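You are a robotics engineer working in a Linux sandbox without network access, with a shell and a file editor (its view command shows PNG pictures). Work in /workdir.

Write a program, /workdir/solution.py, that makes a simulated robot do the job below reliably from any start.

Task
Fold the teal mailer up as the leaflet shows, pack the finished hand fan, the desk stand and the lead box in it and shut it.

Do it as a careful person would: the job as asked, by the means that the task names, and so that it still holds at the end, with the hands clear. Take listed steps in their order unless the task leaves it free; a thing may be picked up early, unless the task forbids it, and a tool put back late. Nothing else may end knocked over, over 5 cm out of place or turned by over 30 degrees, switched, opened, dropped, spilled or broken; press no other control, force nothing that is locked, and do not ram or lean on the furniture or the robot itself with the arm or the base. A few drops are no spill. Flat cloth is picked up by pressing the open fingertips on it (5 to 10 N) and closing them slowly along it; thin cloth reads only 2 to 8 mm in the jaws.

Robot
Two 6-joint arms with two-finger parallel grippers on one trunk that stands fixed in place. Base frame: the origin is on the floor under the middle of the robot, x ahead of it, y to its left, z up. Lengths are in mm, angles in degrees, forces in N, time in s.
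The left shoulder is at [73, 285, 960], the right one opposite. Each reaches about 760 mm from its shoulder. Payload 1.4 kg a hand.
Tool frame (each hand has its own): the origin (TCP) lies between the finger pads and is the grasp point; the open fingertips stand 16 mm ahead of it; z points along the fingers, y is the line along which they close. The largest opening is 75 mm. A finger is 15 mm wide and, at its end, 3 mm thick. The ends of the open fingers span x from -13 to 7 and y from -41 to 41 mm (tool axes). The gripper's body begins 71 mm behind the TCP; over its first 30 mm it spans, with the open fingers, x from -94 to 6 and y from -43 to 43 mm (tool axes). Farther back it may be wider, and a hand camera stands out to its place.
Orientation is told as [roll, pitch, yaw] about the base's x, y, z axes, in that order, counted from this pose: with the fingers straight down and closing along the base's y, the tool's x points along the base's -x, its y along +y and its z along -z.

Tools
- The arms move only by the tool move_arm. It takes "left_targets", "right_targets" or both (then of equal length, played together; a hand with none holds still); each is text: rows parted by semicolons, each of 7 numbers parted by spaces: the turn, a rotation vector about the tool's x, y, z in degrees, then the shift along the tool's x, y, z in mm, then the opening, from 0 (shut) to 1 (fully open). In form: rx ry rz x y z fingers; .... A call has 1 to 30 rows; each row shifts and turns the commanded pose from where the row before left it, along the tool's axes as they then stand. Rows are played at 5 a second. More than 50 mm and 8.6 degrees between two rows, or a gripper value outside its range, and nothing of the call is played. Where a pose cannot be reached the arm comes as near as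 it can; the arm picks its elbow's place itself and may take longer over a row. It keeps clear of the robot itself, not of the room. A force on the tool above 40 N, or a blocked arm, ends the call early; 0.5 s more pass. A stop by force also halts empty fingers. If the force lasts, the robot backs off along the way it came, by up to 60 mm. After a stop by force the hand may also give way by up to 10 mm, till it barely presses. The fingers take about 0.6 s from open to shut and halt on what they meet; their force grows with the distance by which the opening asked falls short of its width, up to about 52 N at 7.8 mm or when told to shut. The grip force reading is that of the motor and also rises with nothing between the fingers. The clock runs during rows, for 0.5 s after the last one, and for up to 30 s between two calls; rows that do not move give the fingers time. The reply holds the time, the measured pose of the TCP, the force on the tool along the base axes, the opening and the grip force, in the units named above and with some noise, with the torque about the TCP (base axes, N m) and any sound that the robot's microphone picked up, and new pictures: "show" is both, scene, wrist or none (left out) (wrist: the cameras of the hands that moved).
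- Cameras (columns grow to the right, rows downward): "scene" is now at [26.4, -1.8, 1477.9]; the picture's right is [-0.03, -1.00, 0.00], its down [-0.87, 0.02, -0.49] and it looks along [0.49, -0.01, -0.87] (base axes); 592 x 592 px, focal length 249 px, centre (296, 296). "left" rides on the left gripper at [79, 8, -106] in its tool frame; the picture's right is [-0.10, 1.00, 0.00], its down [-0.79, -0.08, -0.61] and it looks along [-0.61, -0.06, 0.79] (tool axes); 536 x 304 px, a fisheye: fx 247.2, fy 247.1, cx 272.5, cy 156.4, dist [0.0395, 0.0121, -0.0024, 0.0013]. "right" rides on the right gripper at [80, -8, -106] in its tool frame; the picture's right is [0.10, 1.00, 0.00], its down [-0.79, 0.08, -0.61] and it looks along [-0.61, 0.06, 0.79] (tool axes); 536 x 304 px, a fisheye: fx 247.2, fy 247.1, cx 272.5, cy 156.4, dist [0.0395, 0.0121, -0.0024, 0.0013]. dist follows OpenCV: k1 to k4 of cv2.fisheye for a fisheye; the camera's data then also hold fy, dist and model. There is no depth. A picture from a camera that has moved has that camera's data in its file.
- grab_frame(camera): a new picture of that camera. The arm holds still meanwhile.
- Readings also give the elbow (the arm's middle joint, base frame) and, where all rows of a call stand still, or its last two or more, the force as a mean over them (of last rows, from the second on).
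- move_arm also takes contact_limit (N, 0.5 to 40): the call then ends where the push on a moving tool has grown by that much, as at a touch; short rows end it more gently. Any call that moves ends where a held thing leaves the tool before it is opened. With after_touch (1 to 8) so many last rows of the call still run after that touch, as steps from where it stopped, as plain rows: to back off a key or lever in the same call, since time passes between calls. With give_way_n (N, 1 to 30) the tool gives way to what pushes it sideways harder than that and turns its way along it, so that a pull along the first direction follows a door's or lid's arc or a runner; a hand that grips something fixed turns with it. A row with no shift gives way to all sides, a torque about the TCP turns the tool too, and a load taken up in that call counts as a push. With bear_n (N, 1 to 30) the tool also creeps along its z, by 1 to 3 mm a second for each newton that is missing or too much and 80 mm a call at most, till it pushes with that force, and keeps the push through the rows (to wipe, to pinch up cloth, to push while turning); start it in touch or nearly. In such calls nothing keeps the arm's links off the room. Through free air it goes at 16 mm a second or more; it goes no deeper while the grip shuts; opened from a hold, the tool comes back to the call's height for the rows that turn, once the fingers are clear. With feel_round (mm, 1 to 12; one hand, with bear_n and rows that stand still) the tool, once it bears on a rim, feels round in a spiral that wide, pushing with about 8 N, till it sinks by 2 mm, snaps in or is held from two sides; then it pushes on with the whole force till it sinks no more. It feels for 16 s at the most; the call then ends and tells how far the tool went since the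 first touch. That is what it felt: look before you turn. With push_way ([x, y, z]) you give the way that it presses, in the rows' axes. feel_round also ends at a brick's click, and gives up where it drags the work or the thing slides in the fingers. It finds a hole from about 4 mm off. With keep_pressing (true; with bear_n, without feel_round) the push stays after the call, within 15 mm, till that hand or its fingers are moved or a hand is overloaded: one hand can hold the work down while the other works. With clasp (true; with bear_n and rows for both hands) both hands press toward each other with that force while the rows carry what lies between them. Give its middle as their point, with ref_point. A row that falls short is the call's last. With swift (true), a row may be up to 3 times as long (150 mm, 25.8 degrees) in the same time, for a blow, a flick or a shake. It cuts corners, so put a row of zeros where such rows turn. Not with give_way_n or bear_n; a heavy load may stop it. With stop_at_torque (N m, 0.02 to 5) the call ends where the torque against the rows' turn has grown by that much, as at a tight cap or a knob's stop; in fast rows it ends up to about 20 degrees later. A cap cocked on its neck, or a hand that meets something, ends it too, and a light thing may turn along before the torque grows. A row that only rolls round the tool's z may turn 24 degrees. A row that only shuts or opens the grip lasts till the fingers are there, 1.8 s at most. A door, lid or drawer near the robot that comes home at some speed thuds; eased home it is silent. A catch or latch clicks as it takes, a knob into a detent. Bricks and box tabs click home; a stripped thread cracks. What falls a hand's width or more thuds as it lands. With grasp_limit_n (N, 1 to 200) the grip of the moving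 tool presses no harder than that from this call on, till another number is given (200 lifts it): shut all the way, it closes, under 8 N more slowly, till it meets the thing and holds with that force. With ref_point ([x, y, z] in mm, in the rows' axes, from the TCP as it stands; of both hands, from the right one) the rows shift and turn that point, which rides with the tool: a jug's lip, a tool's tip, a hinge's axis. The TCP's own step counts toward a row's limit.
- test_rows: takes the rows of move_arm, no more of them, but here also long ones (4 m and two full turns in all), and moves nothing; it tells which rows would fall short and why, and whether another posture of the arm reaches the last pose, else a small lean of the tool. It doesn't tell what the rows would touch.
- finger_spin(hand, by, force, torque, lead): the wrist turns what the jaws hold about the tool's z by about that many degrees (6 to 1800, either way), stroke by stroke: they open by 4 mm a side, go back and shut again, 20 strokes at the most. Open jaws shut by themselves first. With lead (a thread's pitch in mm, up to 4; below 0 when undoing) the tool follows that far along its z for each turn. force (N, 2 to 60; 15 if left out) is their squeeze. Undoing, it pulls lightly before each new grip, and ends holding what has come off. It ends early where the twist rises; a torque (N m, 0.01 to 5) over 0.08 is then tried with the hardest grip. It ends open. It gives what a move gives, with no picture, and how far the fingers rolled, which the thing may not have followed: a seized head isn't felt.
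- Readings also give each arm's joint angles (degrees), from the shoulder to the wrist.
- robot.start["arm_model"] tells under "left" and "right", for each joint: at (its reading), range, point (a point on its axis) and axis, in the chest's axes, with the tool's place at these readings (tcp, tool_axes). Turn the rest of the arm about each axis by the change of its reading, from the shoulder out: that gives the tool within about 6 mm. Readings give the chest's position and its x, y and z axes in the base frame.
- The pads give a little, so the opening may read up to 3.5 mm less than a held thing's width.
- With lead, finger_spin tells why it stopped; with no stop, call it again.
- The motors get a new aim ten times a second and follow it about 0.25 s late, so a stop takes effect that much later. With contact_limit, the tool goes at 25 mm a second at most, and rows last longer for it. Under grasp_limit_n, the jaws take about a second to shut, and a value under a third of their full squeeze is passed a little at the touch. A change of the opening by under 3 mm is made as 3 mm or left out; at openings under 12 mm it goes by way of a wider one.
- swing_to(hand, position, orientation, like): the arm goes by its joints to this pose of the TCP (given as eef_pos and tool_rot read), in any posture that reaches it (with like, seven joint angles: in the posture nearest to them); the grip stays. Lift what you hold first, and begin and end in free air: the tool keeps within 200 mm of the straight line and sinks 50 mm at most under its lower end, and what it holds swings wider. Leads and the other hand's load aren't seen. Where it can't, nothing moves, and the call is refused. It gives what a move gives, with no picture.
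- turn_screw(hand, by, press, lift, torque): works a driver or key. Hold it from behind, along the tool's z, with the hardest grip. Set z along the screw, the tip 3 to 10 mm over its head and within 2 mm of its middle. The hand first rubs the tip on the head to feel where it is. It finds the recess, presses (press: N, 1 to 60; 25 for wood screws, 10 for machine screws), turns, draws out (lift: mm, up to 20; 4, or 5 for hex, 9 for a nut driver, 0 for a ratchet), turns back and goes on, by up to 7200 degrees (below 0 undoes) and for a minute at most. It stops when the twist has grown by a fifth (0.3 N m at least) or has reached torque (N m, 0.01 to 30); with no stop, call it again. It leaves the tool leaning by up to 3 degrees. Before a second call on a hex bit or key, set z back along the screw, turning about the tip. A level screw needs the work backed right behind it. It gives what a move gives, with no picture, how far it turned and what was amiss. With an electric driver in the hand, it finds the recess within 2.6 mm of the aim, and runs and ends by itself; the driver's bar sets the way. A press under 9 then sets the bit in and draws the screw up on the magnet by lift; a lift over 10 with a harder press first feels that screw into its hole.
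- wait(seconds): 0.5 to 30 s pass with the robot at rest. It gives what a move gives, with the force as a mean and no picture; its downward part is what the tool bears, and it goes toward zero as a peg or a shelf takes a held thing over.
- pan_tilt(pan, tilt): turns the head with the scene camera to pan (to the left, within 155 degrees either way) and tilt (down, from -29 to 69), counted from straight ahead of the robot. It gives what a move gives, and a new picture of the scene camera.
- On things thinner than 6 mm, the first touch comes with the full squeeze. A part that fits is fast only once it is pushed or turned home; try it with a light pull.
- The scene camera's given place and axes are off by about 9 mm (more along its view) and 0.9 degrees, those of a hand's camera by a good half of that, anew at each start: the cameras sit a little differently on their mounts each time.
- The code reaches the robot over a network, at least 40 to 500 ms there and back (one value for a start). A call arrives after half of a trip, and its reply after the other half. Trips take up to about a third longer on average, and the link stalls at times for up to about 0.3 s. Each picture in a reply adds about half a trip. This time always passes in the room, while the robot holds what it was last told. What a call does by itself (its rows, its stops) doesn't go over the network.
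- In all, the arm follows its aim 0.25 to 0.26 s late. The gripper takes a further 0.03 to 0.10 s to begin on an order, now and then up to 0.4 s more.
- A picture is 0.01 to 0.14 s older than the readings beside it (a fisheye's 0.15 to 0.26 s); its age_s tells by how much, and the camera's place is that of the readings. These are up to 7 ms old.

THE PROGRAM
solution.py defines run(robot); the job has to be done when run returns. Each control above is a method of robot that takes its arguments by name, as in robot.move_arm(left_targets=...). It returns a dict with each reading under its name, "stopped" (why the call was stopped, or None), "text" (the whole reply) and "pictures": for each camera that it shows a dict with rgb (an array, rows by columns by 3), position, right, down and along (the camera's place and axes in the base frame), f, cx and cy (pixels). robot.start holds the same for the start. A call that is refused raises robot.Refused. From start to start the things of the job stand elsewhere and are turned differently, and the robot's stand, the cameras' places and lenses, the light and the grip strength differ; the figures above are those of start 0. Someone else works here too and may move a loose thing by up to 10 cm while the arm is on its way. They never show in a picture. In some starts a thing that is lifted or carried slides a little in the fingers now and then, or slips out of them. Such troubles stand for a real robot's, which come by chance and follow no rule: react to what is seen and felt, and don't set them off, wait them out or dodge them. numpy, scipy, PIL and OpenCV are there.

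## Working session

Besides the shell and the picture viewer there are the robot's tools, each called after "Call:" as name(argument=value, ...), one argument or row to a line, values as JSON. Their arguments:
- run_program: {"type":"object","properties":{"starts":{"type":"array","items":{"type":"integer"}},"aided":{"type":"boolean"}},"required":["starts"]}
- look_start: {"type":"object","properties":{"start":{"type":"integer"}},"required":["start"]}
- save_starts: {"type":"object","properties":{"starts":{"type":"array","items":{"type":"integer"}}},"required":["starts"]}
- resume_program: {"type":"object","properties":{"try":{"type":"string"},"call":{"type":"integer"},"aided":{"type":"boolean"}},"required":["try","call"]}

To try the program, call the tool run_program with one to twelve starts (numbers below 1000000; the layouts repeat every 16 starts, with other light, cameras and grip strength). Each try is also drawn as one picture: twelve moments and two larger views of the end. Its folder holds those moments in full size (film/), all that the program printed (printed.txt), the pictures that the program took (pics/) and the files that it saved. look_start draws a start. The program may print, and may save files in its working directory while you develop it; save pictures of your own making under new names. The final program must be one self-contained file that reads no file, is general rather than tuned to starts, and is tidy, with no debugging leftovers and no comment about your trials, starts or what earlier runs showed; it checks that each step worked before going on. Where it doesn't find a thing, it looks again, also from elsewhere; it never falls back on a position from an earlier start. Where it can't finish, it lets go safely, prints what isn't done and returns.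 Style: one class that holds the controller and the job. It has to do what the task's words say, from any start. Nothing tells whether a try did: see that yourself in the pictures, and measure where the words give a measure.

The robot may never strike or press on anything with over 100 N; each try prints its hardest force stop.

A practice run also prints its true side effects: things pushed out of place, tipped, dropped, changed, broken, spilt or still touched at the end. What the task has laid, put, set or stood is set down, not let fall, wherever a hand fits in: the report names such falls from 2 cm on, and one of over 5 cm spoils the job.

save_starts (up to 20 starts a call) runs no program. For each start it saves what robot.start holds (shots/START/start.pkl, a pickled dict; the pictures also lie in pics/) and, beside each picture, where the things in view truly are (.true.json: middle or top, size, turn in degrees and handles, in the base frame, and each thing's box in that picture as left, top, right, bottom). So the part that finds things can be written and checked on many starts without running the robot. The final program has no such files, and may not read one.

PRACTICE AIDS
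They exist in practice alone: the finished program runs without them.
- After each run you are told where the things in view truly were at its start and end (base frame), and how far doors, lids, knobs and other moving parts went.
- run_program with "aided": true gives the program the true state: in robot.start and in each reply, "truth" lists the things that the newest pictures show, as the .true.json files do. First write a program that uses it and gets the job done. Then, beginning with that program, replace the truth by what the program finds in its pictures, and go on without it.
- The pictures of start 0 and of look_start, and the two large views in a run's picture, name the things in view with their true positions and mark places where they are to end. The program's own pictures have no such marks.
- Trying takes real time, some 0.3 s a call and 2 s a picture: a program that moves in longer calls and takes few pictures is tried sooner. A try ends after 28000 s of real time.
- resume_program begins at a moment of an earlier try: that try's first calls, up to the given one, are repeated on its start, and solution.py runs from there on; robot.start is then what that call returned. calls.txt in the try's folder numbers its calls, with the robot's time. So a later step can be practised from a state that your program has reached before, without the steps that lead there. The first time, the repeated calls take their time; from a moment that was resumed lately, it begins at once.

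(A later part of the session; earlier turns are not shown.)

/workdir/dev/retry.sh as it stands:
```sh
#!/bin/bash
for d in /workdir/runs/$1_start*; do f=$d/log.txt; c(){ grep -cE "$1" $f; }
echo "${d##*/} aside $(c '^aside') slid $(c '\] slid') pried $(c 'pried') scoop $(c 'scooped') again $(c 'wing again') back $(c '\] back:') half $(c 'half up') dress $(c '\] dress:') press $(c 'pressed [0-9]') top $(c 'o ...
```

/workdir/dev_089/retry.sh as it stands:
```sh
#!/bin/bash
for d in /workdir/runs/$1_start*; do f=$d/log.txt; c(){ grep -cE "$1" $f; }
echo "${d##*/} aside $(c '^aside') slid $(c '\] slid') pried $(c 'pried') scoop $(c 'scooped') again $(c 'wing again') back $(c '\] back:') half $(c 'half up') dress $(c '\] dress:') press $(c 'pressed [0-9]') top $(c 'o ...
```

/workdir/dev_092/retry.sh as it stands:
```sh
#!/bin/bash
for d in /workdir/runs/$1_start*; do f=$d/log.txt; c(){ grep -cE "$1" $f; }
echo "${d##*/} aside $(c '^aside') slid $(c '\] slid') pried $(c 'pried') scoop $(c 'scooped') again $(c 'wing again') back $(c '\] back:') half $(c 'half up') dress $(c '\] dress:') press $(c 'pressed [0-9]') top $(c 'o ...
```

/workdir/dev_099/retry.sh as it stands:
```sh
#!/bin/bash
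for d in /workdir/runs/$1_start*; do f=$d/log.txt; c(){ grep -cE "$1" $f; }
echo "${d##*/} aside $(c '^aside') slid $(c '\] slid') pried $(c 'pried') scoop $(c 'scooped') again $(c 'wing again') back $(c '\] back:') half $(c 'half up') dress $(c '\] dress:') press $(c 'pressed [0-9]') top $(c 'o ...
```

```bash
cd /workdir && grep -h "stopped in\|short by\|leant" runs/100_start*/log.txt runs/099_start*/log.txt | sed -E 's/[0-9]+/N/g' | sort | uniq -c | sort -rn | cut -c1-170 | head; bash dev/retry.sh 100 | cut -c1-220; for r in runs/100_start* runs/099_start*; do grep -B1 -A1 "held thing left" $r/log.txt | cut -c1-60 | tr '\n' '|' | sed "s/^/$(basename $r) /"; echo; done | grep left
```

```text
     18   # N stopped in row N (right hand): the held thing left the tool; 
     16   # N stopped in row N (left hand): the held thing left the tool; 
      6   # N right hand out of reach, row N (row N: the arm would meet the robot's body; short by N.N mm and N.N degrees)
      2   # N stopped in row N (left hand): the force on the tool changed by as much as was asked; the commanded pose now lies on the row's line, as far along as th
      1   # N stopped in row N (right hand):  at N N ; 
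100_start51 aside 3 slid 3 pried 1 scoop 1 again 3 back 2 half 0 dress 1 press 2 top 0 take 6 over 5 side 1 flap 1 wings 1 in 1 A 1 40N 0 reach 0
100_start57 aside 2 slid 3 pried 1 scoop 1 again 3 back 2 half 0 dress 1 press 2 top 0 take 5 over 5 side 1 flap 1 wings 1 in 1 A 1 40N 0 reach 0
100_start60 aside 4 slid 2 pried 1 scoop 1 again 3 back 2 half 0 dress 1 press 2 top 0 take 7 over 5 side 1 flap 1 wings 1 in 1 A 1 40N 0 reach 0
100_start61 aside 2 slid 1 pried 1 scoop 1 again 3 back 2 half 0 dress 1 press 2 top 0 take 5 over 5 side 1 flap 1 wings 1 in 1 A 1 40N 0 reach 0
100_start62 aside 2 slid 3 pried 1 scoop 1 again 3 back 2 half 1 dress 1 press 2 top 0 take 5 over 5 side 1 flap 1 wings 1 in 1 A 1 40N 0 reach 0
100_start63 aside 2 slid 1 pried 1 scoop 1 again 3 back 2 half 0 dress 1 press 1 top 0 take 2 over 2 side 0 flap 0 wings 0 in 0 A 0 40N 1 reach 0
100_start64 aside 3 slid 1 pried 1 scoop 1 again 3 back 2 half 0 dress 1 press 2 top 0 take 6 over 5 side 1 flap 1 wings 1 in 1 A 1 40N 0 reach 0
100_start65 aside 4 slid 2 pried 1 scoop 1 again 3 back 2 half 0 dress 1 press 2 top 0 take 8 over 5 side 1 flap 1 wings 1 in 1 A 1 40N 0 reach 0
100_start66 aside 3 slid 3 pried 1 scoop 1 again 3 back 2 half 1 dress 1 press 2 top 0 take 6 over 5 side 1 flap 1 wings 1 in 1 A 1 40N 0 reach 0
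100_start67 aside 3 slid 3 pried 1 scoop 1 again 3 back 2 half 0 dress 1 press 2 top 0 take 7 over 5 side 1 flap 1 wings 1 in 1 A 1 40N 0 reach 0
100_start68 aside 4 slid 2 pried 1 scoop 1 again 3 back 2 half 1 dress 1 press 2 top 0 take 6 over 5 side 1 flap 1 wings 1 in 1 A 1 40N 0 reach 1
100_start69 aside 3 slid 1 pried 1 scoop 1 again 3 back 2 half 0 dress 1 press 2 top 0 take 6 over 5 side 1 flap 1 wings 1 in 1 A 1 40N 0 reach 0
100_start57 [241] astride: r [ -31.1 -109.1   51.9] e=[-8.  -4.6 -3.7] r|  # 242 stopped in row 7 (right hand): the held thing left t|[243] closing: r [ -23.3 -107.6   25.9] e=[2.  1.7 0.7] r=0.|--|[269] astride: l [-29.8 109.1  51. ] e=[-6.6  4.6 -4.5] r=1.|  # 270 stopped in row 7 (left hand): the held thing left th|[271] closing: l [-24.4 104.4  26.8] e=[ 2.2 -1.6  0.6] r=0.|
100_start60 [210] astride: l [-31.5 113.   48. ] e=[-8.3  8.5 -7.5] r=2.|  # 211 stopped in row 7 (left hand): the held thing left th|[212] closing: l [-25.2 107.4  25. ] e=[ 1.9 -1.9  0.7] r=0.|--|[238] astride: r [ -28.  -105.7   54.9] e=[-4.8 -1.2 -0.6] r|  # 239 stopped in row 7 (right hand): the held thing left t|[240] closing: r [ -24.4 -109.    27. ] e=[2.3 1.4 0.6] r=0.|
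100_start62 [272] astride: r [ -30.6 -107.2   56.2] e=[-7.4 -2.8  0.7] r|  # 273 stopped in row 7 (right hand): the held thing left t|[274] closing: r [ -25.4 -103.3   27.9] e=[2.3 1.5 0.6] r=0.|
100_start63 [233] handed over: l [-32.2 108.8  23. ] e=[-5.1  1.2 -0.4] |  # 234 stopped in row 12 (right hand): the held thing left |[237] ear 1 133: r [ 32.7 -83.   36.3] e=[4.3 0.  4.3] r=1.8|
100_start64 [220] astride: l [-30.8 113.4  51.2] e=[-7.6  9.  -4.3] r=2.|  # 221 stopped in row 7 (left hand): the held thing left th|[222] closing: l [-23.9 107.6  24.6] e=[ 2.  -1.5  0.8] r=0.|--|[248] astride: r [ -32.  -109.8   50.3] e=[-8.8 -5.3 -5.2] r|  # 249 stopped in row 7 (right hand): the held thing left t|[250] closing: r [ -23.4 -105.1   25.6] e=[2.3 1.5 0.7] r=0.|
100_start65 [259] handed over: r [ -24.7 -112.6   19. ] e=[-1.6 -0.2 -1.|  # 260 stopped in row 5 (left hand): the held thing left th|[263] ear 1 129: l [29.4 83.5 35.4] e=[1.  0.5 3.4] r=1.5 F=|--|[281] astride: l [-25.5 105.6  53. ] e=[-2.3  1.1 -2.5] r=0.|  # 282 stopped in row 7 (left hand): the held thing left th|[283] closing: l [-21.3 108.4  27. ] e=[ 2.5 -1.7  0.7] r=0.|
100_start66 [245] astride: l [-32.3 108.8  52.9] e=[-9.1  4.3 -2.7] r=2.|  # 246 stopped in row 7 (left hand): the held thing left th|[247] closing: l [-24.  108.2  26.1] e=[ 2.1 -1.5  0.8] r=0.|--|[274] astride: r [ -33.  -110.4   47.9] e=[-9.8 -5.9 -7.6] r|  # 275 stopped in row 7 (right hand): the held thing left t|[276] closing: r [ -23.1 -105.2   27.1] e=[2.3 1.3 0.7] r=0.|
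100_start67 [260] astride: r [ -31.  -110.7   52.8] e=[-7.8 -6.2 -2.7] r|  # 261 stopped in row 7 (right hand): the held thing left t|[262] closing: r [ -25.4 -110.8   26.1] e=[2.  1.8 0.6] r=0.|
100_start68 [293] astride: l [-31.9 106.8  53.5] e=[-8.8  2.4 -2. ] r=1.|  # 294 stopped in row 7 (left hand): the held thing left th|  # 295 stopped in row 1 (left hand): the held thing left th|[295] closing: l [-23.4 107.2  26.7] e=[ 2.4 -1.1  0.7] r=0.|
100_start69 [211] astride: r [ -29.7 -107.9   50.2] e=[-6.6 -3.4 -5.4] r|  # 212 stopped in row 7 (right hand): the held thing left t|[213] closing: r [ -22.  -107.1   28.1] e=[2.1 1.6 0.7] r=0.|
099_start44 [212] astride: l [-35.3 113.7  53.5] e=[-12.1   9.2  -2.1] r|  # 213 stopped in row 7 (left hand): the held thing left th|[214] closing: l [-26.4 107.9  26.8] e=[ 2.  -1.8  0.9] r=0.|--|[240] astride: r [ -30.3 -109.1   52.8] e=[-7.1 -4.6 -2.8] r|  # 241 stopped in row 7 (right hand): the held thing left t|[242] closing: r [ -25.  -106.5   26.5] e=[2.2 1.4 0.6] r=0.|
099_start51 [246] astride: r [ -31.2 -108.1   59.8] e=[-8.  -3.6  4.2] r|  # 247 stopped in row 7 (right hand): the held thing left t|[248] closing: r [ -25.7 -108.8   24.3] e=[1.9 1.9 0.6] r=0.|
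099_start52 [241] astride: r [ -33.5 -113.4   46.9] e=[-10.3  -8.9  -8.6|  # 242 stopped in row 7 (right hand): the held thing left t|  # 243 stopped in row 1 (right hand): the held thing left t|[244] closing: r [ -24.  -107.4   22.3] e=[2.  1.7 0.7] r=0.|--|[270] astride: l [-30.1 108.   52. ] e=[-6.9  3.5 -3.5] r=1.|  # 271 stopped in row 7 (left hand): the held thing left th|[272] closing: l [-22.9 104.6  28.3] e=[ 2.3 -1.3  0.8] r=0.|
099_start53 [212] astride: r [ -34.2 -112.1   49.2] e=[-11.1  -7.6  -6.4|  # 213 stopped in row 7 (right hand): the held thing left t|[214] closing: r [ -25.4 -107.7   25.8] e=[2.  1.7 0.6] r=0.|--|[240] astride: l [-32.3 108.3  49.1] e=[-9.2  3.8 -6.5] r=2.|  # 241 stopped in row 7 (left hand): the held thing left th|[242] closing: l [-24.8 105.   26. ] e=[ 2.2 -1.5  0.7] r=0.|--|[404] 66 [105.  62.] [ 73.  -11.1  34.6] [ 1.5 -0.1  0.4  1.|  # 405 stopped in row 3 (left hand): the held thing left th|[406] 72 [108.  69.] [ 73.5 -11.   34.9] [0. 0. 0. 0. 0. 0.]|
099_start54 [255] astride: l [-32.4 111.8  49.1] e=[-9.2  7.3 -6.4] r=2.|  # 256 stopped in row 7 (left hand): the held thing left th|[257] closing: l [-22.3 107.9  25.2] e=[ 2.1 -1.7  0.8] r=0.|--|[283] astride: r [ -31.7 -109.5   51.2] e=[-8.5 -5.  -4.3] r|  # 284 stopped in row 7 (right hand): the held thing left t|[285] closing: r [ -25.  -107.    23.5] e=[2.4 1.5 0.6] r=0.|
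099_start56 [223] astride: r [ -33.8 -111.8   48. ] e=[-10.7  -7.4  -7.6|  # 224 stopped in row 7 (right hand): the held thing left t|[225] closing: r [ -25.2 -109.    26.8] e=[2.1 1.6 0.7] r=0.|--|[423] 66 [105.  62.] [ 71.5 -13.7  36.6] [ 1.6  0.2  0.6  2.|  # 424 stopped in row 3 (left hand): the held thing left th|[425] 72 [109.  71.] [ 72.4 -13.3  37.2] [0. 0. 0. 0. 0. 0.]|
099_start57 [240] astride: r [ -32.4 -110.3   48.3] e=[-9.3 -5.8 -7.2] r|  # 241 stopped in row 7 (right hand): the held thing left t|[242] closing: r [ -25.8 -106.9   26.3] e=[2.  1.8 0.6] r=0.|--|[269] astride: l [-28.2 109.7  51.2] e=[-5.   5.2 -4.3] r=1.|  # 270 stopped in row 7 (left hand): the held thing left th|[271] closing: l [-23.7 104.7  26.5] e=[ 2.3 -1.5  0.6] r=0.|
099_start58 [259] astride: r [ -31.7 -112.9   44.7] e=[ -8.5  -8.4 -10.8|  # 260 stopped in row 7 (right hand): the held thing left t|[261] closing: r [ -25.4 -108.5   22. ] e=[1.8 1.8 0.6] r=0.|
099_start59 [212] astride: r [ -32.2 -108.1   54.7] e=[-9.  -3.6 -0.8] r|  # 213 stopped in row 7 (right hand): the held thing left t|[214] closing: r [ -23.1 -107.2   26.3] e=[2.  1.6 0.7] r=0.|--|[240] astride: l [-30.1 108.   50.4] e=[-7.   3.5 -5.2] r=1.|  # 241 stopped in row 7 (left hand): the held thing left th|[242] closing: l [-23.1 103.4  26.8] e=[ 2.2 -1.5  0.7] r=0.|
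```

```bash
cd /workdir && cp -r dev dev_103 && python3 dev/final.py && sed -n 1,135p solution.py; grep -n "#" solution.py | sed -n 1,200p | awk -F: '$1>135' | cut -c1-150; tail -12 solution.py; grep -n "print(\|open(\|truth\|pickle" solution.py
```

```text
unused methods set() unused attrs set()
unknown self. set()
unused top set()
1884 lines; longest [119, 120, 120, 120, 120] over 120: 0
"""Fold the teal mailer, pack the fan, the desk stand and the lead box in it, and shut it.

Lengths are in mm and angles in degrees.  The box frame has its origin on the table under the
middle of the mailer's floor, x toward the lid, y to the left and z up.
"""
import contextlib
import itertools
import math
import re

import cv2
import numpy as np
from scipy.ndimage import map_coordinates
from scipy.spatial.transform import Rotation

HANDS = ('left', 'right')
SIDE = {'left': 1, 'right': -1}
OTHER = {'left': 'right', 'right': 'left'}
X, Y, Z = np.eye(3)
TIP, OUTER_TIP = (0, 0, 16), (0, 37.5, 16)                   # spots of the left tool
HAND_CORNERS = np.array([(-95, -45, -50), (-95, 45, -50), (105, 0, -106), (-73, 0, -150)])
BODY = (860, 875), (168, 105)                                # how far ahead the robot's trunk ends, by height
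DOWN = np.diag([-1.0, 1.0, -1.0])
CHEST = np.array([60, 0, 960.0])
TABLE = 740.0
CARD = 3.0
FRONT_CREASE = np.array([-64, 0, 1.5])

JOINT_RANGE = np.array([[-148, 173], [-88, 118], [2, 175], [-88, 88], [2, 178], [-118, 118]], float)
STIFFNESS = np.radians([75, 75, 75, 14, 12, 10])            # N m per degree
FRICTION = np.array([[0.27, 0.2, 0.15, 1.1, 0.75, 0.9],      # degrees that a moving joint trails,
                     [0, 0.26, 0.32, 1.0, 0, 0]])           # and how that grows with its load
SAG = np.array([0, 0.17, -0.09, 0.75, 0.6, 1.9])            # of the links below their motors, degrees per N m
PLAY = np.array([0.48, 0.1, 0.12, 0.52, 0.5, 0.71])          # the share of a motor's lag that its link adds

# One half of the flat blank's outline, from the thumb notch round to the middle of the tuck flap.
OUTLINE = [(-128.3, 10), (-128.3, 109.8), (-125.8, 109.8), (-125.8, 144), (-112, 170), (-70, 170),
           (-65.5, 170), (-65.5, 179.5), (-61.5, 179.5), (-59, 249), (59, 249), (61.5, 179.5),
           (65.5, 179.5), (65.5, 170), (70, 170), (112, 170), (125.8, 144), (125.8, 109.8),
           (129, 109.8), (129, 101.7), (133, 101.7), (137.5, 116), (147, 131), (165, 147.5),
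           (185, 158), (228, 158), (249, 101.7), (253.7, 101.7), (253.7, 98), (297, 98), (308, 93),
           (312, 83), (312, 0)]
BLANK = np.array(OUTLINE + [(x, -y) for x, y in OUTLINE[-2::-1]], float)

FAN, STAND, LEAD_BOX = 'hand fan', 'desk stand', 'lead box'
TAKER = {FAN: 'left', STAND: 'right', LEAD_BOX: 'right'}
WIDTH = {FAN: 42, STAND: 36, LEAD_BOX: 36}                   # where they are held
SQUEEZE = {FAN: 35, STAND: 18, LEAD_BOX: 18}
BERTH = {FAN: (-17, 0), STAND: (42, 47), LEAD_BOX: (42, -47)}    # their places in the box
LIFT = 42                                                    # how high they are carried over the table

CELL = 4.0                                                   # of the maps of the table
GROUND = np.stack(np.broadcast_arrays(np.arange(-60, 980, CELL)[:, None], np.arange(-700, 700, CELL), TABLE), -1)


def vec(*values):
    return np.array(values, float)


def unit(v):
    return np.asarray(v, float) / np.linalg.norm(v)


def turn(axis, degrees):
    return Rotation.from_rotvec(unit(axis) * math.radians(degrees)).as_matrix()


def from_rotvec(degrees):
    return Rotation.from_rotvec(np.radians(degrees)).as_matrix()


def to_rotvec(matrix):
    return np.degrees(Rotation.from_matrix(matrix).as_rotvec())


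def sind(degrees):
    return math.sin(math.radians(degrees))


def cosd(degrees):
    return math.cos(math.radians(degrees))


def between(a, b, share):
    """The pose that lies this share of the way from one pose (place, axes) to another."""
    return a[0] + share * (b[0] - a[0]), a[1] @ from_rotvec(share * to_rotvec(a[1].T @ b[1]))


def apart(a, b):
    """The distance and the angle between two poses."""
    return vec(np.linalg.norm(b[0] - a[0]), np.linalg.norm(to_rotvec(a[1].T @ b[1])))


def off_trunk(p, R):
    """How far a hand at this pose is in front of the robot's trunk."""
    x, _, z = (p + HAND_CORNERS @ R.T).T
    return (x - np.interp(z, *BODY)).min()


def as_rows(path):
    """The text of the rows that lead through poses (place, axes, opening) from the first one on."""
    steps = ((*to_rotvec(a[1].T @ b[1]), *(b[0] - a[0]) @ a[1], b[2]) for a, b in zip(path, path[1:]))
    return '; '.join(' '.join(f'{value:.3f}' for value in step) for step in steps)


def leaning(out, near=0.0, yaw=0.0):
    """The left tool's axes when it leans outward and toward the robot, with its camera turned outward."""
    return from_rotvec(vec(-out, -near, 0)) @ turn(Z, -yaw) @ DOWN


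def forward(hand, q):
    """The TCP's place and axes at these six joint angles, and the Jacobian there (m, rad)."""
    s = SIDE[hand]
    points = np.array([[60, 0, 960], [80, 0, 960], [80, 0, 1224], [325, 0, 1284], [399, 0, 1284],
                       [399, 0, 1284]], float) + 300 * s * Y
    axes = np.array([-s * Z, Y, Y, Y, s * Z, -s * X])
    turns = from_rotvec(axes * (q - vec(0, 0, 90, 0, 90, 0))[:, None])
    R, p = np.eye(3), np.zeros(3)
    for i in range(6):
        shift = points[i] - turns[i] @ points[i]
        points[i], axes[i] = R @ points[i] + p, R @ axes[i]
        p, R = R @ shift + p, R @ turns[i]
    p = R @ vec(565.3, 300 * s, 1240) + p
    return p, R @ np.column_stack([-Z, Y, X]), np.vstack([np.cross(axes, p - points).T / 1000, axes.T])


def inverse(hand, p, R):
    """The six joint angles for a pose of the TCP, or None where it is out of reach."""
    s = SIDE[hand]
    wrist = p - 166.3 * R[:, 2] - 44 * R[:, 0] - vec(60, 300 * s, 960)
    yaw = math.atan2(wrist[1], wrist[0])
    ahead, across = vec(math.cos(yaw), math.sin(yaw), 0), vec(-math.sin(yaw), math.cos(yaw), 0)
    pitch = math.atan2(-R[2, 2], R[:, 2] @ ahead)
    link = ahead * math.cos(pitch) - Z * math.sin(pitch)
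    reach, height = (wrist - 74 * link) @ ahead - 20, (wrist - 74 * link)[2]
232:# The things as convex solids; the fan's x points to the end of its handle.
346:    # ------------------------------------------------------------------ the arms
512:    # ------------------------------------------------------------------ frames
532:    # ------------------------------------------------------------------ the cameras
537:            self.call('wait', seconds=0.5)                   # a hand's picture is older than its readings
730:    # ------------------------------------------------------------------ hand poses in the box frame
1065:            if math.hypot(x, y) < 28:                        # caught near the crease
1196:    # ------------------------------------------------------------------ the things
1457:    # ------------------------------------------------------------------ shutting
1663:    # ------------------------------------------------------------------ finding
1719:            self.origin = self.to_base((-3, 0, 0))           # the front wall's shaded foot does not show as teal
1795:    # ------------------------------------------------------------------ the job
            print('The mailer is folded, packed and shut.')
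        except Exception as trouble:
            print(f'Stopped: {trouble}. Not done: ' + '; '.join(what for what, _ in steps) + '.')
            with contextlib.suppress(RuntimeError, self.robot.Refused):
                self.let_go_of_all()
        with contextlib.suppress(RuntimeError, self.robot.Refused):
            self.rise(*HANDS)
            self.park(*HANDS)


def run(robot):
    MailerJob(robot).do_job()
269:def footprint(solids):
1274:            return grown(footprint(self.mailer()), 16)
1281:        return footprint(placed(hands, self.work, np.eye(3))) | grown(footprint(swept), 4)
1289:        taken = grown(self.in_the_way(name), 3) | ~grown(self.free, -4) | grown(footprint(self.others(name)), 6)
1358:            names = [name for name in SHAPES if (footprint(self.thing(name)) & self.in_the_way(name)).sum() > 3]
1444:            if name == FAN and not (footprint(self.thing(FAN)) & footprint(self.mailer()[:1])).any():
1872:            print('The mailer is folded, packed and shut.')
1874:            print(f'Stopped: {trouble}. Not done: ' + '; '.join(what for what, _ in steps) + '.')
```

Call:
run_program(
  starts=[100,101,102,103,104,105,106,107,108,109,110,111],
  aided=false,
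)

```text
start 100: the program ran to its end; ended at 947 s after 458 calls; force stops 0; side effects: none; picture: runs/103_start100/film.png
truly, at the start (base frame, mm): teal mailer middle [324.0, 43.0, 741.0], turned -94.0 degrees; finished hand fan middle [546.0, 307.0, 762.0], turned 34.0 degrees; teal mailer inside top [328.0, 43.0, 743.0], turned -94.0 degrees; desk stand middle [421.0, -282.0, 753.0], turned 1.0 degrees; lead box middle [651.0, -131.0, 751.0], turned -96.0 degrees; teal mailer left outer wall middle [333.0, 189.0, 741.0], turned to 0.0 degrees (shut 90.0, open 0.0); teal mailer left wall top middle [335.0, 225.0, 741.0], turned to 0.0 degrees (shut 90.0, open 0.0); teal mailer left inner wall middle [338.0, 260.0, 741.0], turned to 0.0 degrees (shut 90.0, open 0.0); teal mailer left back ear middle [428.0, 176.0, 741.0], turned to 0.0 degrees (shut 90.0, open 0.0); teal mailer left front ear middle [238.0, 188.0, 741.0], turned to -0.0 degrees (shut 90.0, open 0.0); teal mailer back wall middle [420.0, 37.0, 741.0], turned to -0.0 degrees (shut 90.0, open 0.0); teal mailer front wall middle [228.0, 50.0, 741.0], turned to 0.0 degrees (shut 90.0, open 0.0); teal mailer left lid wing middle [524.0, 157.0, 741.0], turned to 0.0 degrees (shut 90.0, open 0.0); teal mailer right front ear middle [220.0, -89.0, 741.0], turned to -0.0 degrees (shut 90.0, open 0.0); teal mailer right outer wall middle [315.0, -102.0, 741.0], turned to 0.0 degrees (shut 90.0, open 0.0); teal mailer right wall top middle [312.0, -138.0, 741.0], turned to 0.0 degrees (shut 90.0, open 0.0)
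truly, at the end (base frame, mm): finished hand fan middle [399.0, -17.0, 765.0], turned -87.0 degrees; folded orange t-shirt middle [410.0, -524.0, 769.0], turned -89.0 degrees; folded orange t-shirt middle [416.0, -532.0, 749.0], turned -91.0 degrees; black charging lead middle [329.0, 613.0, 742.0]; narrow black plug middle [451.0, 588.0, 745.0], turned -90.0 degrees; wide black plug middle [452.0, 636.0, 745.0], turned -90.0 degrees; teal mailer right wall top middle [421.0, -124.0, 807.0], turned to 80.1 degrees (shut 90.0, open 0.0); teal mailer right outer wall middle [421.0, -128.0, 774.0], turned to 89.7 degrees (shut 90.0, open 0.0); teal mailer right inner wall middle [421.0, -121.0, 776.0], turned to 99.2 degrees (shut 90.0, open 0.0); teal mailer left wall top middle [409.0, 96.0, 807.0], turned to 80.5 degrees (shut 90.0, open 0.0); teal mailer left outer wall middle [409.0, 99.0, 774.0], turned to 89.7 degrees (shut 90.0, open 0.0); teal mailer left inner wall middle [409.0, 92.0, 776.0], turned to 98.8 degrees (shut 90.0, open 0.0); teal mailer left lid wing middle [409.0, 88.0, 780.0], turned to 89.1 degrees (shut 90.0, open 0.0); pink and blue fan jig middle [599.0, 593.0, 770.0], turned -90.0 degrees
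truly, parts that move: teal mailer left outer wall turns from 90 (shut) to 0 (open) degrees: 0 at the start, -0.4 to 90.4 on the way, 89.7 at the end; teal mailer left wall top turns from 90 (shut) to 0 (open) degrees: 0 at the start, 0 to 91.7 on the way, 80.5 at the end; teal mailer left inner wall turns from 90 (shut) to 0 (open) degrees: 0 at the start, 0 to 112 on the way, 98.8 at the end; teal mailer left back ear turns from 90 (shut) to 0 (open) degrees: 0 at the start, -48.8 to 165.3 on the way, 89.6 at the end; teal mailer left front ear turns from 90 (shut) to 0 (open) degrees: -0 at the start, -0 to 159.4 on the way, 89.6 at the end; teal mailer back wall turns from 90 (shut) to 0 (open) degrees: -0 at the start, -0 to 92.1 on the way, 91 at the end; teal mailer front wall turns from 90 (shut) to 0 (open) degrees: 0 at the start, 0 to 108.3 on the way, 89.2 at the end; teal mailer left lid wing turns from 90 (shut) to 0 (open) degrees: 0 at the start, -1.1 to 121 on the way, 89.1 at the end
The mailer is folded, packed and shut.

start 101: the program ran to its end; ended at 740 s after 402 calls; force stops 0; side effects: none; picture: runs/103_start101/film.png
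truly, at the start (base frame, mm): teal mailer middle [382.0, 16.0, 741.0], turned -84.0 degrees; finished hand fan middle [464.0, 368.0, 762.0], turned 22.0 degrees; teal mailer inside top [386.0, 16.0, 743.0], turned -84.0 degrees; desk stand middle [654.0, -219.0, 753.0], turned -115.0 degrees; lead box middle [561.0, -212.0, 751.0], turned -129.0 degrees; teal mailer left wall top middle [361.0, 196.0, 741.0], turned to 0.0 degrees (shut 90.0, open 0.0); teal mailer left outer wall middle [365.0, 161.0, 741.0], turned to 0.0 degrees (shut 90.0, open 0.0); teal mailer left inner wall middle [357.0, 232.0, 741.0], turned to 0.0 degrees (shut 90.0, open 0.0); teal mailer left front ear middle [272.0, 143.0, 741.0], turned to -0.0 degrees (shut 90.0, open 0.0); teal mailer left back ear middle [461.0, 164.0, 741.0], turned to 0.0 degrees (shut 90.0, open 0.0); teal mailer front wall middle [286.0, 5.0, 741.0], turned to 0.0 degrees (shut 90.0, open 0.0); teal mailer back wall middle [478.0, 27.0, 741.0], turned to -0.0 degrees (shut 90.0, open 0.0); teal mailer left lid wing middle [559.0, 163.0, 741.0], turned to 0.0 degrees (shut 90.0, open 0.0); folded orange t-shirt middle [460.0, -524.0, 769.0], turned -89.0 degrees; folded orange t-shirt middle [466.0, -532.0, 749.0], turned -91.0 degrees; teal mailer lid middle [572.0, 37.0, 741.0], turned to -0.0 degrees (shut 90.0, open 0.0)
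truly, at the end (base frame, mm): finished hand fan middle [386.0, -18.0, 765.0], turned -89.0 degrees; folded orange t-shirt middle [460.0, -524.0, 769.0], turned -89.0 degrees; folded orange t-shirt middle [466.0, -532.0, 749.0], turned -91.0 degrees; black charging lead middle [379.0, 613.0, 742.0]; teal mailer right wall top middle [408.0, -132.0, 807.0], turned to 83.9 degrees (shut 90.0, open 0.0); narrow black plug middle [501.0, 588.0, 745.0], turned -90.0 degrees; teal mailer right outer wall middle [408.0, -135.0, 774.0], turned to 89.6 degrees (shut 90.0, open 0.0); teal mailer right inner wall middle [408.0, -128.0, 775.0], turned to 95.4 degrees (shut 90.0, open 0.0); wide black plug middle [502.0, 636.0, 745.0], turned -90.0 degrees; teal mailer left wall top middle [405.0, 89.0, 807.0], turned to 79.7 degrees (shut 90.0, open 0.0); teal mailer left outer wall middle [405.0, 92.0, 774.0], turned to 89.7 degrees (shut 90.0, open 0.0); teal mailer left inner wall middle [405.0, 85.0, 776.0], turned to 99.5 degrees (shut 90.0, open 0.0); teal mailer left lid wing middle [405.0, 81.0, 780.0], turned to 89.1 degrees (shut 90.0, open 0.0)
truly, parts that move: teal mailer left wall top turns from 90 (shut) to 0 (open) degrees: 0 at the start, 0 to 90 on the way, 79.7 at the end; teal mailer left outer wall turns from 90 (shut) to 0 (open) degrees: 0 at the start, -1 to 90.5 on the way, 89.7 at the end; teal mailer left inner wall turns from 90 (shut) to 0 (open) degrees: 0 at the start, 0 to 109.9 on the way, 99.5 at the end; teal mailer left front ear turns from 90 (shut) to 0 (open) degrees: -0 at the start, -0 to 89.6 on the way, 89.6 at the end; teal mailer left back ear turns from 90 (shut) to 0 (open) degrees: 0 at the start, -28.4 to 166.5 on the way,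 89.6 at the end; teal mailer front wall turns from 90 (shut) to 0 (open) degrees: 0 at the start, 0 to 108 on the way, 89.2 at the end; teal mailer back wall turns from 90 (shut) to 0 (open) degrees: -0 at the start, -0 to 92.1 on the way, 90.9 at the end; teal mailer left lid wing turns from 90 (shut) to 0 (open) degrees: 0 at the start, 0 to 119.3 on the way, 89.1 at the end
The mailer is folded, packed and shut.

start 102: the program ran to its end; ended at 803 s after 456 calls; force stops 0; side effects: none; picture: runs/103_start102/film.png
truly, at the start (base frame, mm): teal mailer middle [269.0, -25.0, 741.0], turned -90.0 degrees; finished hand fan middle [524.0, 239.0, 762.0], turned -140.0 degrees; teal mailer inside top [273.0, -25.0, 743.0], turned -90.0 degrees; desk stand middle [234.0, -331.0, 753.0], turned -5.0 degrees; lead box middle [334.0, -342.0, 751.0], turned 40.0 degrees; teal mailer left outer wall middle [270.0, 121.0, 741.0], turned to 0.0 degrees (shut 90.0, open 0.0); teal mailer right inner wall middle [268.0, -243.0, 741.0], turned to 0.0 degrees (shut 90.0, open 0.0); teal mailer right wall top middle [269.0, -207.0, 741.0], turned to 0.0 degrees (shut 90.0, open 0.0); teal mailer front wall middle [173.0, -25.0, 741.0], turned to 0.0 degrees (shut 90.0, open 0.0); teal mailer left wall top middle [270.0, 156.0, 741.0], turned to 0.0 degrees (shut 90.0, open 0.0); teal mailer left front ear middle [175.0, 114.0, 741.0], turned to -0.0 degrees (shut 90.0, open 0.0); teal mailer back wall middle [366.0, -26.0, 741.0], turned to -0.0 degrees (shut 90.0, open 0.0); teal mailer left back ear middle [365.0, 113.0, 741.0], turned to 0.0 degrees (shut 90.0, open 0.0); teal mailer right back ear middle [364.0, -165.0, 741.0], turned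 to 0.0 degrees (shut 90.0, open 0.0); teal mailer right outer wall middle [269.0, -171.0, 741.0], turned to 0.0 degrees (shut 90.0, open 0.0); teal mailer left inner wall middle [270.0, 192.0, 741.0], turned to 0.0 degrees (shut 90.0, open 0.0)
truly, at the end (base frame, mm): finished hand fan middle [392.0, -25.0, 765.0], turned -88.0 degrees; black charging lead middle [279.0, 563.0, 742.0]; folded orange t-shirt middle [360.0, -574.0, 769.0], turned -89.0 degrees; folded orange t-shirt middle [366.0, -582.0, 749.0], turned -91.0 degrees; narrow black plug middle [401.0, 538.0, 745.0], turned -90.0 degrees; wide black plug middle [402.0, 586.0, 745.0], turned -90.0 degrees; narrow yellow plug middle [401.0, 673.0, 745.0], turned -90.0 degrees; teal mailer right wall top middle [411.0, -136.0, 807.0], turned to 80.4 degrees (shut 90.0, open 0.0); teal mailer right outer wall middle [411.0, -139.0, 774.0], turned to 89.7 degrees (shut 90.0, open 0.0); teal mailer right inner wall middle [411.0, -132.0, 776.0], turned to 98.9 degrees (shut 90.0, open 0.0); pink and blue fan jig middle [549.0, 543.0, 770.0], turned -90.0 degrees; teal mailer left wall top middle [408.0, 84.0, 807.0], turned to 79.8 degrees (shut 90.0, open 0.0); teal mailer left outer wall middle [408.0, 88.0, 774.0], turned to 89.7 degrees (shut 90.0, open 0.0); teal mailer left inner wall middle [408.0, 81.0, 776.0], turned to 99.4 degrees (shut 90.0, open 0.0); teal mailer left lid wing middle [408.0, 77.0, 780.0], turned to 89.1 degrees (shut 90.0, open 0.0)
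truly, parts that move: teal mailer left outer wall turns from 90 (shut) to 0 (open) degrees: 0 at the start, 0 to 90.4 on the way, 89.7 at the end; teal mailer right inner wall turns from 90 (shut) to 0 (open) degrees: 0 at the start, 0 to 109.8 on the way, 98.9 at the end; teal mailer right wall top turns from 90 (shut) to 0 (open) degrees: 0 at the start, 0 to 80.7 on the way, 80.4 at the end; teal mailer front wall turns from 90 (shut) to 0 (open) degrees: 0 at the start, 0 to 106.8 on the way, 89.2 at the end; teal mailer left wall top turns from 90 (shut) to 0 (open) degrees: 0 at the start, 0 to 90.8 on the way, 79.8 at the end; teal mailer left front ear turns from 90 (shut) to 0 (open) degrees: -0 at the start, -0 to 172 on the way, 89.6 at the end; teal mailer back wall turns from 90 (shut) to 0 (open) degrees: -0 at the start, -0 to 92.1 on the way, 90.9 at the end; teal mailer left back ear turns from 90 (shut) to 0 (open) degrees: 0 at the start, -41.5 to 149.6 on the way, 89.6 at the end
The mailer is folded, packed and shut.

start 103: the program ran to its end; ended at 870 s after 438 calls; force stops 0; side effects: none; picture: runs/103_start103/film.png
truly, at the start (base frame, mm): teal mailer middle [418.0, 53.0, 741.0], turned -109.0 degrees; finished hand fan middle [584.0, 278.0, 762.0], turned 148.0 degrees; teal mailer inside top [422.0, 52.0, 743.0], turned -109.0 degrees; desk stand middle [567.0, -212.0, 753.0], turned 3.0 degrees; lead box middle [363.0, -275.0, 751.0], turned 17.0 degrees; teal mailer right wall top middle [359.0, -119.0, 741.0], turned to 0.0 degrees (shut 90.0, open 0.0); teal mailer left front ear middle [373.0, 215.0, 741.0], turned to -0.0 degrees (shut 90.0, open 0.0); teal mailer right inner wall middle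 [348.0, -153.0, 741.0], turned to 0.0 degrees (shut 90.0, open 0.0); teal mailer right outer wall middle [371.0, -85.0, 741.0], turned to 0.0 degrees (shut 90.0, open 0.0); teal mailer right front ear middle [283.0, -47.0, 741.0], turned to -0.0 degrees (shut 90.0, open 0.0); teal mailer front wall middle [327.0, 84.0, 741.0], turned to 0.0 degrees (shut 90.0, open 0.0); teal mailer left outer wall middle [466.0, 191.0, 741.0], turned to 0.0 degrees (shut 90.0, open 0.0); teal mailer left wall top middle [477.0, 225.0, 741.0], turned to 0.0 degrees (shut 90.0, open 0.0); teal mailer right back ear middle [463.0, -109.0, 741.0], turned to 0.0 degrees (shut 90.0, open 0.0); teal mailer left inner wall middle [489.0, 258.0, 741.0], turned to 0.0 degrees (shut 90.0, open 0.0); teal mailer left back ear middle [553.0, 153.0, 741.0], turned to 0.0 degrees (shut 90.0, open 0.0)
truly, at the end (base frame, mm): finished hand fan middle [382.0, -16.0, 765.0], turned -87.0 degrees; folded orange t-shirt middle [460.0, -524.0, 769.0], turned -89.0 degrees; folded orange t-shirt middle [466.0, -532.0, 749.0], turned -91.0 degrees; black charging lead middle [379.0, 613.0, 742.0]; narrow black plug middle [501.0, 588.0, 745.0], turned -90.0 degrees; teal mailer right wall top middle [404.0, -124.0, 807.0], turned to 82.1 degrees (shut 90.0, open 0.0); teal mailer right outer wall middle [404.0, -127.0, 774.0], turned to 89.6 degrees (shut 90.0, open 0.0); teal mailer right inner wall middle [404.0, -120.0, 775.0], turned to 97.2 degrees (shut 90.0, open 0.0); teal mailer left wall top middle [401.0, 96.0, 807.0], turned to 81.1 degrees (shut 90.0, open 0.0); wide black plug middle [502.0, 636.0, 745.0], turned -90.0 degrees; teal mailer left outer wall middle [401.0, 100.0, 774.0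], turned to 89.6 degrees (shut 90.0, open 0.0); teal mailer left inner wall middle [401.0, 93.0, 776.0], turned to 98.2 degrees (shut 90.0, open 0.0); teal mailer left lid wing middle [401.0, 89.0, 780.0], turned to 89.1 degrees (shut 90.0, open 0.0)
truly, parts that move: teal mailer right wall top turns from 90 (shut) to 0 (open) degrees: 0 at the start, 0 to 89.8 on the way, 82.1 at the end; teal mailer left front ear turns from 90 (shut) to 0 (open) degrees: -0 at the start, -0 to 161.1 on the way, 89.6 at the end; teal mailer right inner wall turns from 90 (shut) to 0 (open) degrees: 0 at the start, 0 to 113.5 on the way, 97.2 at the end; teal mailer right outer wall turns from 90 (shut) to 0 (open) degrees: 0 at the start, 0 to 90.4 on the way, 89.6 at the end; teal mailer right front ear turns from 90 (shut) to 0 (open) degrees: -0 at the start, -0 to 172 on the way, 89.6 at the end; teal mailer front wall turns from 90 (shut) to 0 (open) degrees: 0 at the start, 0 to 108.4 on the way, 89.2 at the end; teal mailer left outer wall turns from 90 (shut) to 0 (open) degrees: 0 at the start, -1 to 90.5 on the way, 89.6 at the end; teal mailer left wall top turns from 90 (shut) to 0 (open) degrees: 0 at the start, 0 to 91.2 on the way, 81.1 at the end
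The mailer is folded, packed and shut.

start 104: the program ran to its end; ended at 782 s after 442 calls; force stops 0; side effects: none; picture: runs/103_start104/film.png
truly, at the start (base frame, mm): teal mailer middle [316.0, 75.0, 741.0], turned -104.0 degrees; finished hand fan middle [578.0, 304.0, 762.0], turned -161.0 degrees; teal mailer inside top [320.0, 74.0, 743.0], turned -104.0 degrees; desk stand middle [557.0, -233.0, 753.0], turned 45.0 degrees; lead box middle [379.0, -192.0, 751.0], turned 150.0 degrees; teal mailer right outer wall middle [281.0, -66.0, 741.0], turned to 0.0 degrees (shut 90.0, open 0.0); teal mailer left outer wall middle [350.0, 217.0, 741.0], turned to 0.0 degrees (shut 90.0, open 0.0); teal mailer right wall top middle [273.0, -101.0, 741.0], turned to 0.0 degrees (shut 90.0, open 0.0); teal mailer right back ear middle [376.0, -82.0, 741.0], turned to 0.0 degrees (shut 90.0, open 0.0); teal mailer right inner wall middle [265.0, -136.0, 741.0], turned to 0.0 degrees (shut 90.0, open 0.0); teal mailer left wall top middle [359.0, 252.0, 741.0], turned to 0.0 degrees (shut 90.0, open 0.0); teal mailer left back ear middle [441.0, 188.0, 741.0], turned to 0.0 degrees (shut 90.0, open 0.0); teal mailer left inner wall middle [367.0, 286.0, 741.0], turned to 0.0 degrees (shut 90.0, open 0.0); teal mailer left front ear middle [256.0, 233.0, 741.0], turned to -0.0 degrees (shut 90.0, open 0.0); teal mailer back wall middle [410.0, 53.0, 741.0], turned to -0.0 degrees (shut 90.0, open 0.0); teal mailer right front ear middle [191.0, -37.0, 741.0], turned to -0.0 degrees (shut 90.0, open 0.0)
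truly, at the end (base frame, mm): finished hand fan middle [401.0, -19.0, 765.0], turned -87.0 degrees; folded orange t-shirt middle [410.0, -474.0, 769.0], turned -89.0 degrees; folded orange t-shirt middle [416.0, -482.0, 749.0], turned -91.0 degrees; black charging lead middle [329.0, 663.0, 742.0]; narrow black plug middle [451.0, 638.0, 745.0], turned -90.0 degrees; teal mailer right wall top middle [427.0, -127.0, 807.0], turned to 84.3 degrees (shut 90.0, open 0.0); teal mailer right outer wall middle [427.0, -130.0, 774.0], turned to 89.6 degrees (shut 90.0, open 0.0); wide black plug middle [452.0, 686.0, 745.0], turned -90.0 degrees; teal mailer right inner wall middle [427.0, -123.0, 775.0], turned to 95.1 degrees (shut 90.0, open 0.0); teal mailer left wall top middle [417.0, 93.0, 807.0], turned to 80.7 degrees (shut 90.0, open 0.0); teal mailer left outer wall middle [417.0, 97.0, 774.0], turned to 89.6 degrees (shut 90.0, open 0.0); teal mailer left inner wall middle [417.0, 90.0, 776.0], turned to 98.6 degrees (shut 90.0, open 0.0); teal mailer left lid wing middle [418.0, 86.0, 780.0], turned to 89.1 degrees (shut 90.0, open 0.0)
truly, parts that move: teal mailer right outer wall turns from 90 (shut) to 0 (open) degrees: 0 at the start, 0 to 90.6 on the way, 89.6 at the end; teal mailer left outer wall turns from 90 (shut) to 0 (open) degrees: 0 at the start, -1.2 to 90.4 on the way, 89.6 at the end; teal mailer right wall top turns from 90 (shut) to 0 (open) degrees: 0 at the start, 0 to 93.1 on the way, 84.3 at the end; teal mailer right back ear turns from 90 (shut) to 0 (open) degrees: 0 at the start, -37.3 to 142.6 on the way, 89.6 at the end; teal mailer right inner wall turns from 90 (shut) to 0 (open) degrees: 0 at the start, 0 to 114.7 on the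 way, 95.1 at the end; teal mailer left wall top turns from 90 (shut) to 0 (open) degrees: 0 at the start, 0 to 92.7 on the way, 80.7 at the end; teal mailer left back ear turns from 90 (shut) to 0 (open) degrees: 0 at the start, -37.3 to 168.6 on the way, 89.6 at the end; teal mailer left inner wall turns from 90 (shut) to 0 (open) degrees: 0 at the start, 0 to 111.4 on the way, 98.6 at the end
The mailer is folded, packed and shut.

start 105: the program ran to its end; ended at 752 s after 412 calls; force stops 0; side effects: none; picture: runs/103_start105/film.png
truly, at the start (base frame, mm): teal mailer middle [369.0, 54.0, 741.0], turned -66.0 degrees; finished hand fan middle [542.0, 347.0, 762.0], turned 111.0 degrees; teal mailer inside top [373.0, 56.0, 743.0], turned -66.0 degrees; desk stand middle [287.0, -256.0, 753.0], turned 124.0 degrees; lead box middle [595.0, -168.0, 751.0], turned 179.0 degrees; teal mailer right front ear middle [337.0, -111.0, 741.0], turned to -0.0 degrees (shut 90.0, open 0.0); teal mailer left outer wall middle [311.0, 188.0, 741.0], turned to 0.0 degrees (shut 90.0, open 0.0); teal mailer left front ear middle [227.0, 143.0, 741.0], turned to -0.0 degrees (shut 90.0, open 0.0); teal mailer left wall top middle [297.0, 221.0, 741.0], turned to 0.0 degrees (shut 90.0, open 0.0); teal mailer right outer wall middle [428.0, -80.0, 741.0], turned to 0.0 degrees (shut 90.0, open 0.0); teal mailer front wall middle [281.0, 16.0, 741.0], turned to 0.0 degrees (shut 90.0, open 0.0); teal mailer left inner wall middle [283.0, 253.0, 741.0], turned to 0.0 degrees (shut 90.0, open 0.0); teal mailer right wall top middle [442.0, -113.0, 741.0], turned to 0.0 degrees (shut 90.0, open 0.0); teal mailer left back ear middle [401.0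, 219.0, 741.0], turned to 0.0 degrees (shut 90.0, open 0.0); teal mailer right inner wall middle [456.0, -145.0, 741.0], turned to 0.0 degrees (shut 90.0, open 0.0); teal mailer back wall middle [458.0, 93.0, 741.0], turned to -0.0 degrees (shut 90.0, open 0.0)
truly, at the end (base frame, mm): finished hand fan middle [398.0, -16.0, 765.0], turned -89.0 degrees; folded orange t-shirt middle [407.0, -480.0, 769.0], turned -90.0 degrees; folded orange t-shirt middle [415.0, -485.0, 749.0], turned -92.0 degrees; black charging lead middle [329.0, 663.0, 742.0]; narrow black plug middle [451.0, 639.0, 745.0], turned -90.0 degrees; teal mailer right wall top middle [422.0, -128.0, 807.0], turned to 80.6 degrees (shut 90.0, open 0.0); teal mailer right outer wall middle [422.0, -131.0, 774.0], turned to 89.7 degrees (shut 90.0, open 0.0); teal mailer right inner wall middle [421.0, -124.0, 776.0], turned to 98.7 degrees (shut 90.0, open 0.0); wide black plug middle [452.0, 686.0, 745.0], turned -90.0 degrees; teal mailer left wall top middle [413.0, 92.0, 807.0], turned to 80.8 degrees (shut 90.0, open 0.0); teal mailer left outer wall middle [413.0, 95.0, 774.0], turned to 89.6 degrees (shut 90.0, open 0.0); teal mailer left inner wall middle [413.0, 88.0, 776.0], turned to 98.5 degrees (shut 90.0, open 0.0); teal mailer left lid wing middle [414.0, 84.0, 780.0], turned to 89.1 degrees (shut 90.0, open 0.0)
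truly, parts that move: teal mailer right front ear turns from 90 (shut) to 0 (open) degrees: -0 at the start, -0 to 172 on the way, 89.6 at the end; teal mailer left outer wall turns from 90 (shut) to 0 (open) degrees: 0 at the start, -0.1 to 90.4 on the way, 89.6 at the end; teal mailer left front ear turns from 90 (shut) to 0 (open) degrees: -0 at the start, -0 to 2.6 on the way, 1.2 at the end; teal mailer left wall top turns from 90 (shut) to 0 (open) degrees: 0 at the start, 0 to 91.4 on the way, 80.8 at the end; teal mailer right outer wall turns from 90 (shut) to 0 (open) degrees: 0 at the start, 0 to 90.6 on the way, 89.7 at the end; teal mailer front wall turns from 90 (shut) to 0 (open) degrees: 0 at the start, 0 to 108 on the way, 89.2 at the end; teal mailer left inner wall turns from 90 (shut) to 0 (open) degrees: 0 at the start, 0 to 109.1 on the way, 98.5 at the end; teal mailer right wall top turns from 90 (shut) to 0 (open) degrees: 0 at the start, 0 to 89.4 on the way, 80.6 at the end
The mailer is folded, packed and shut.

start 106: the program ran to its end; ended at 814 s after 445 calls; force stops 0; side effects: none; picture: runs/103_start106/film.png
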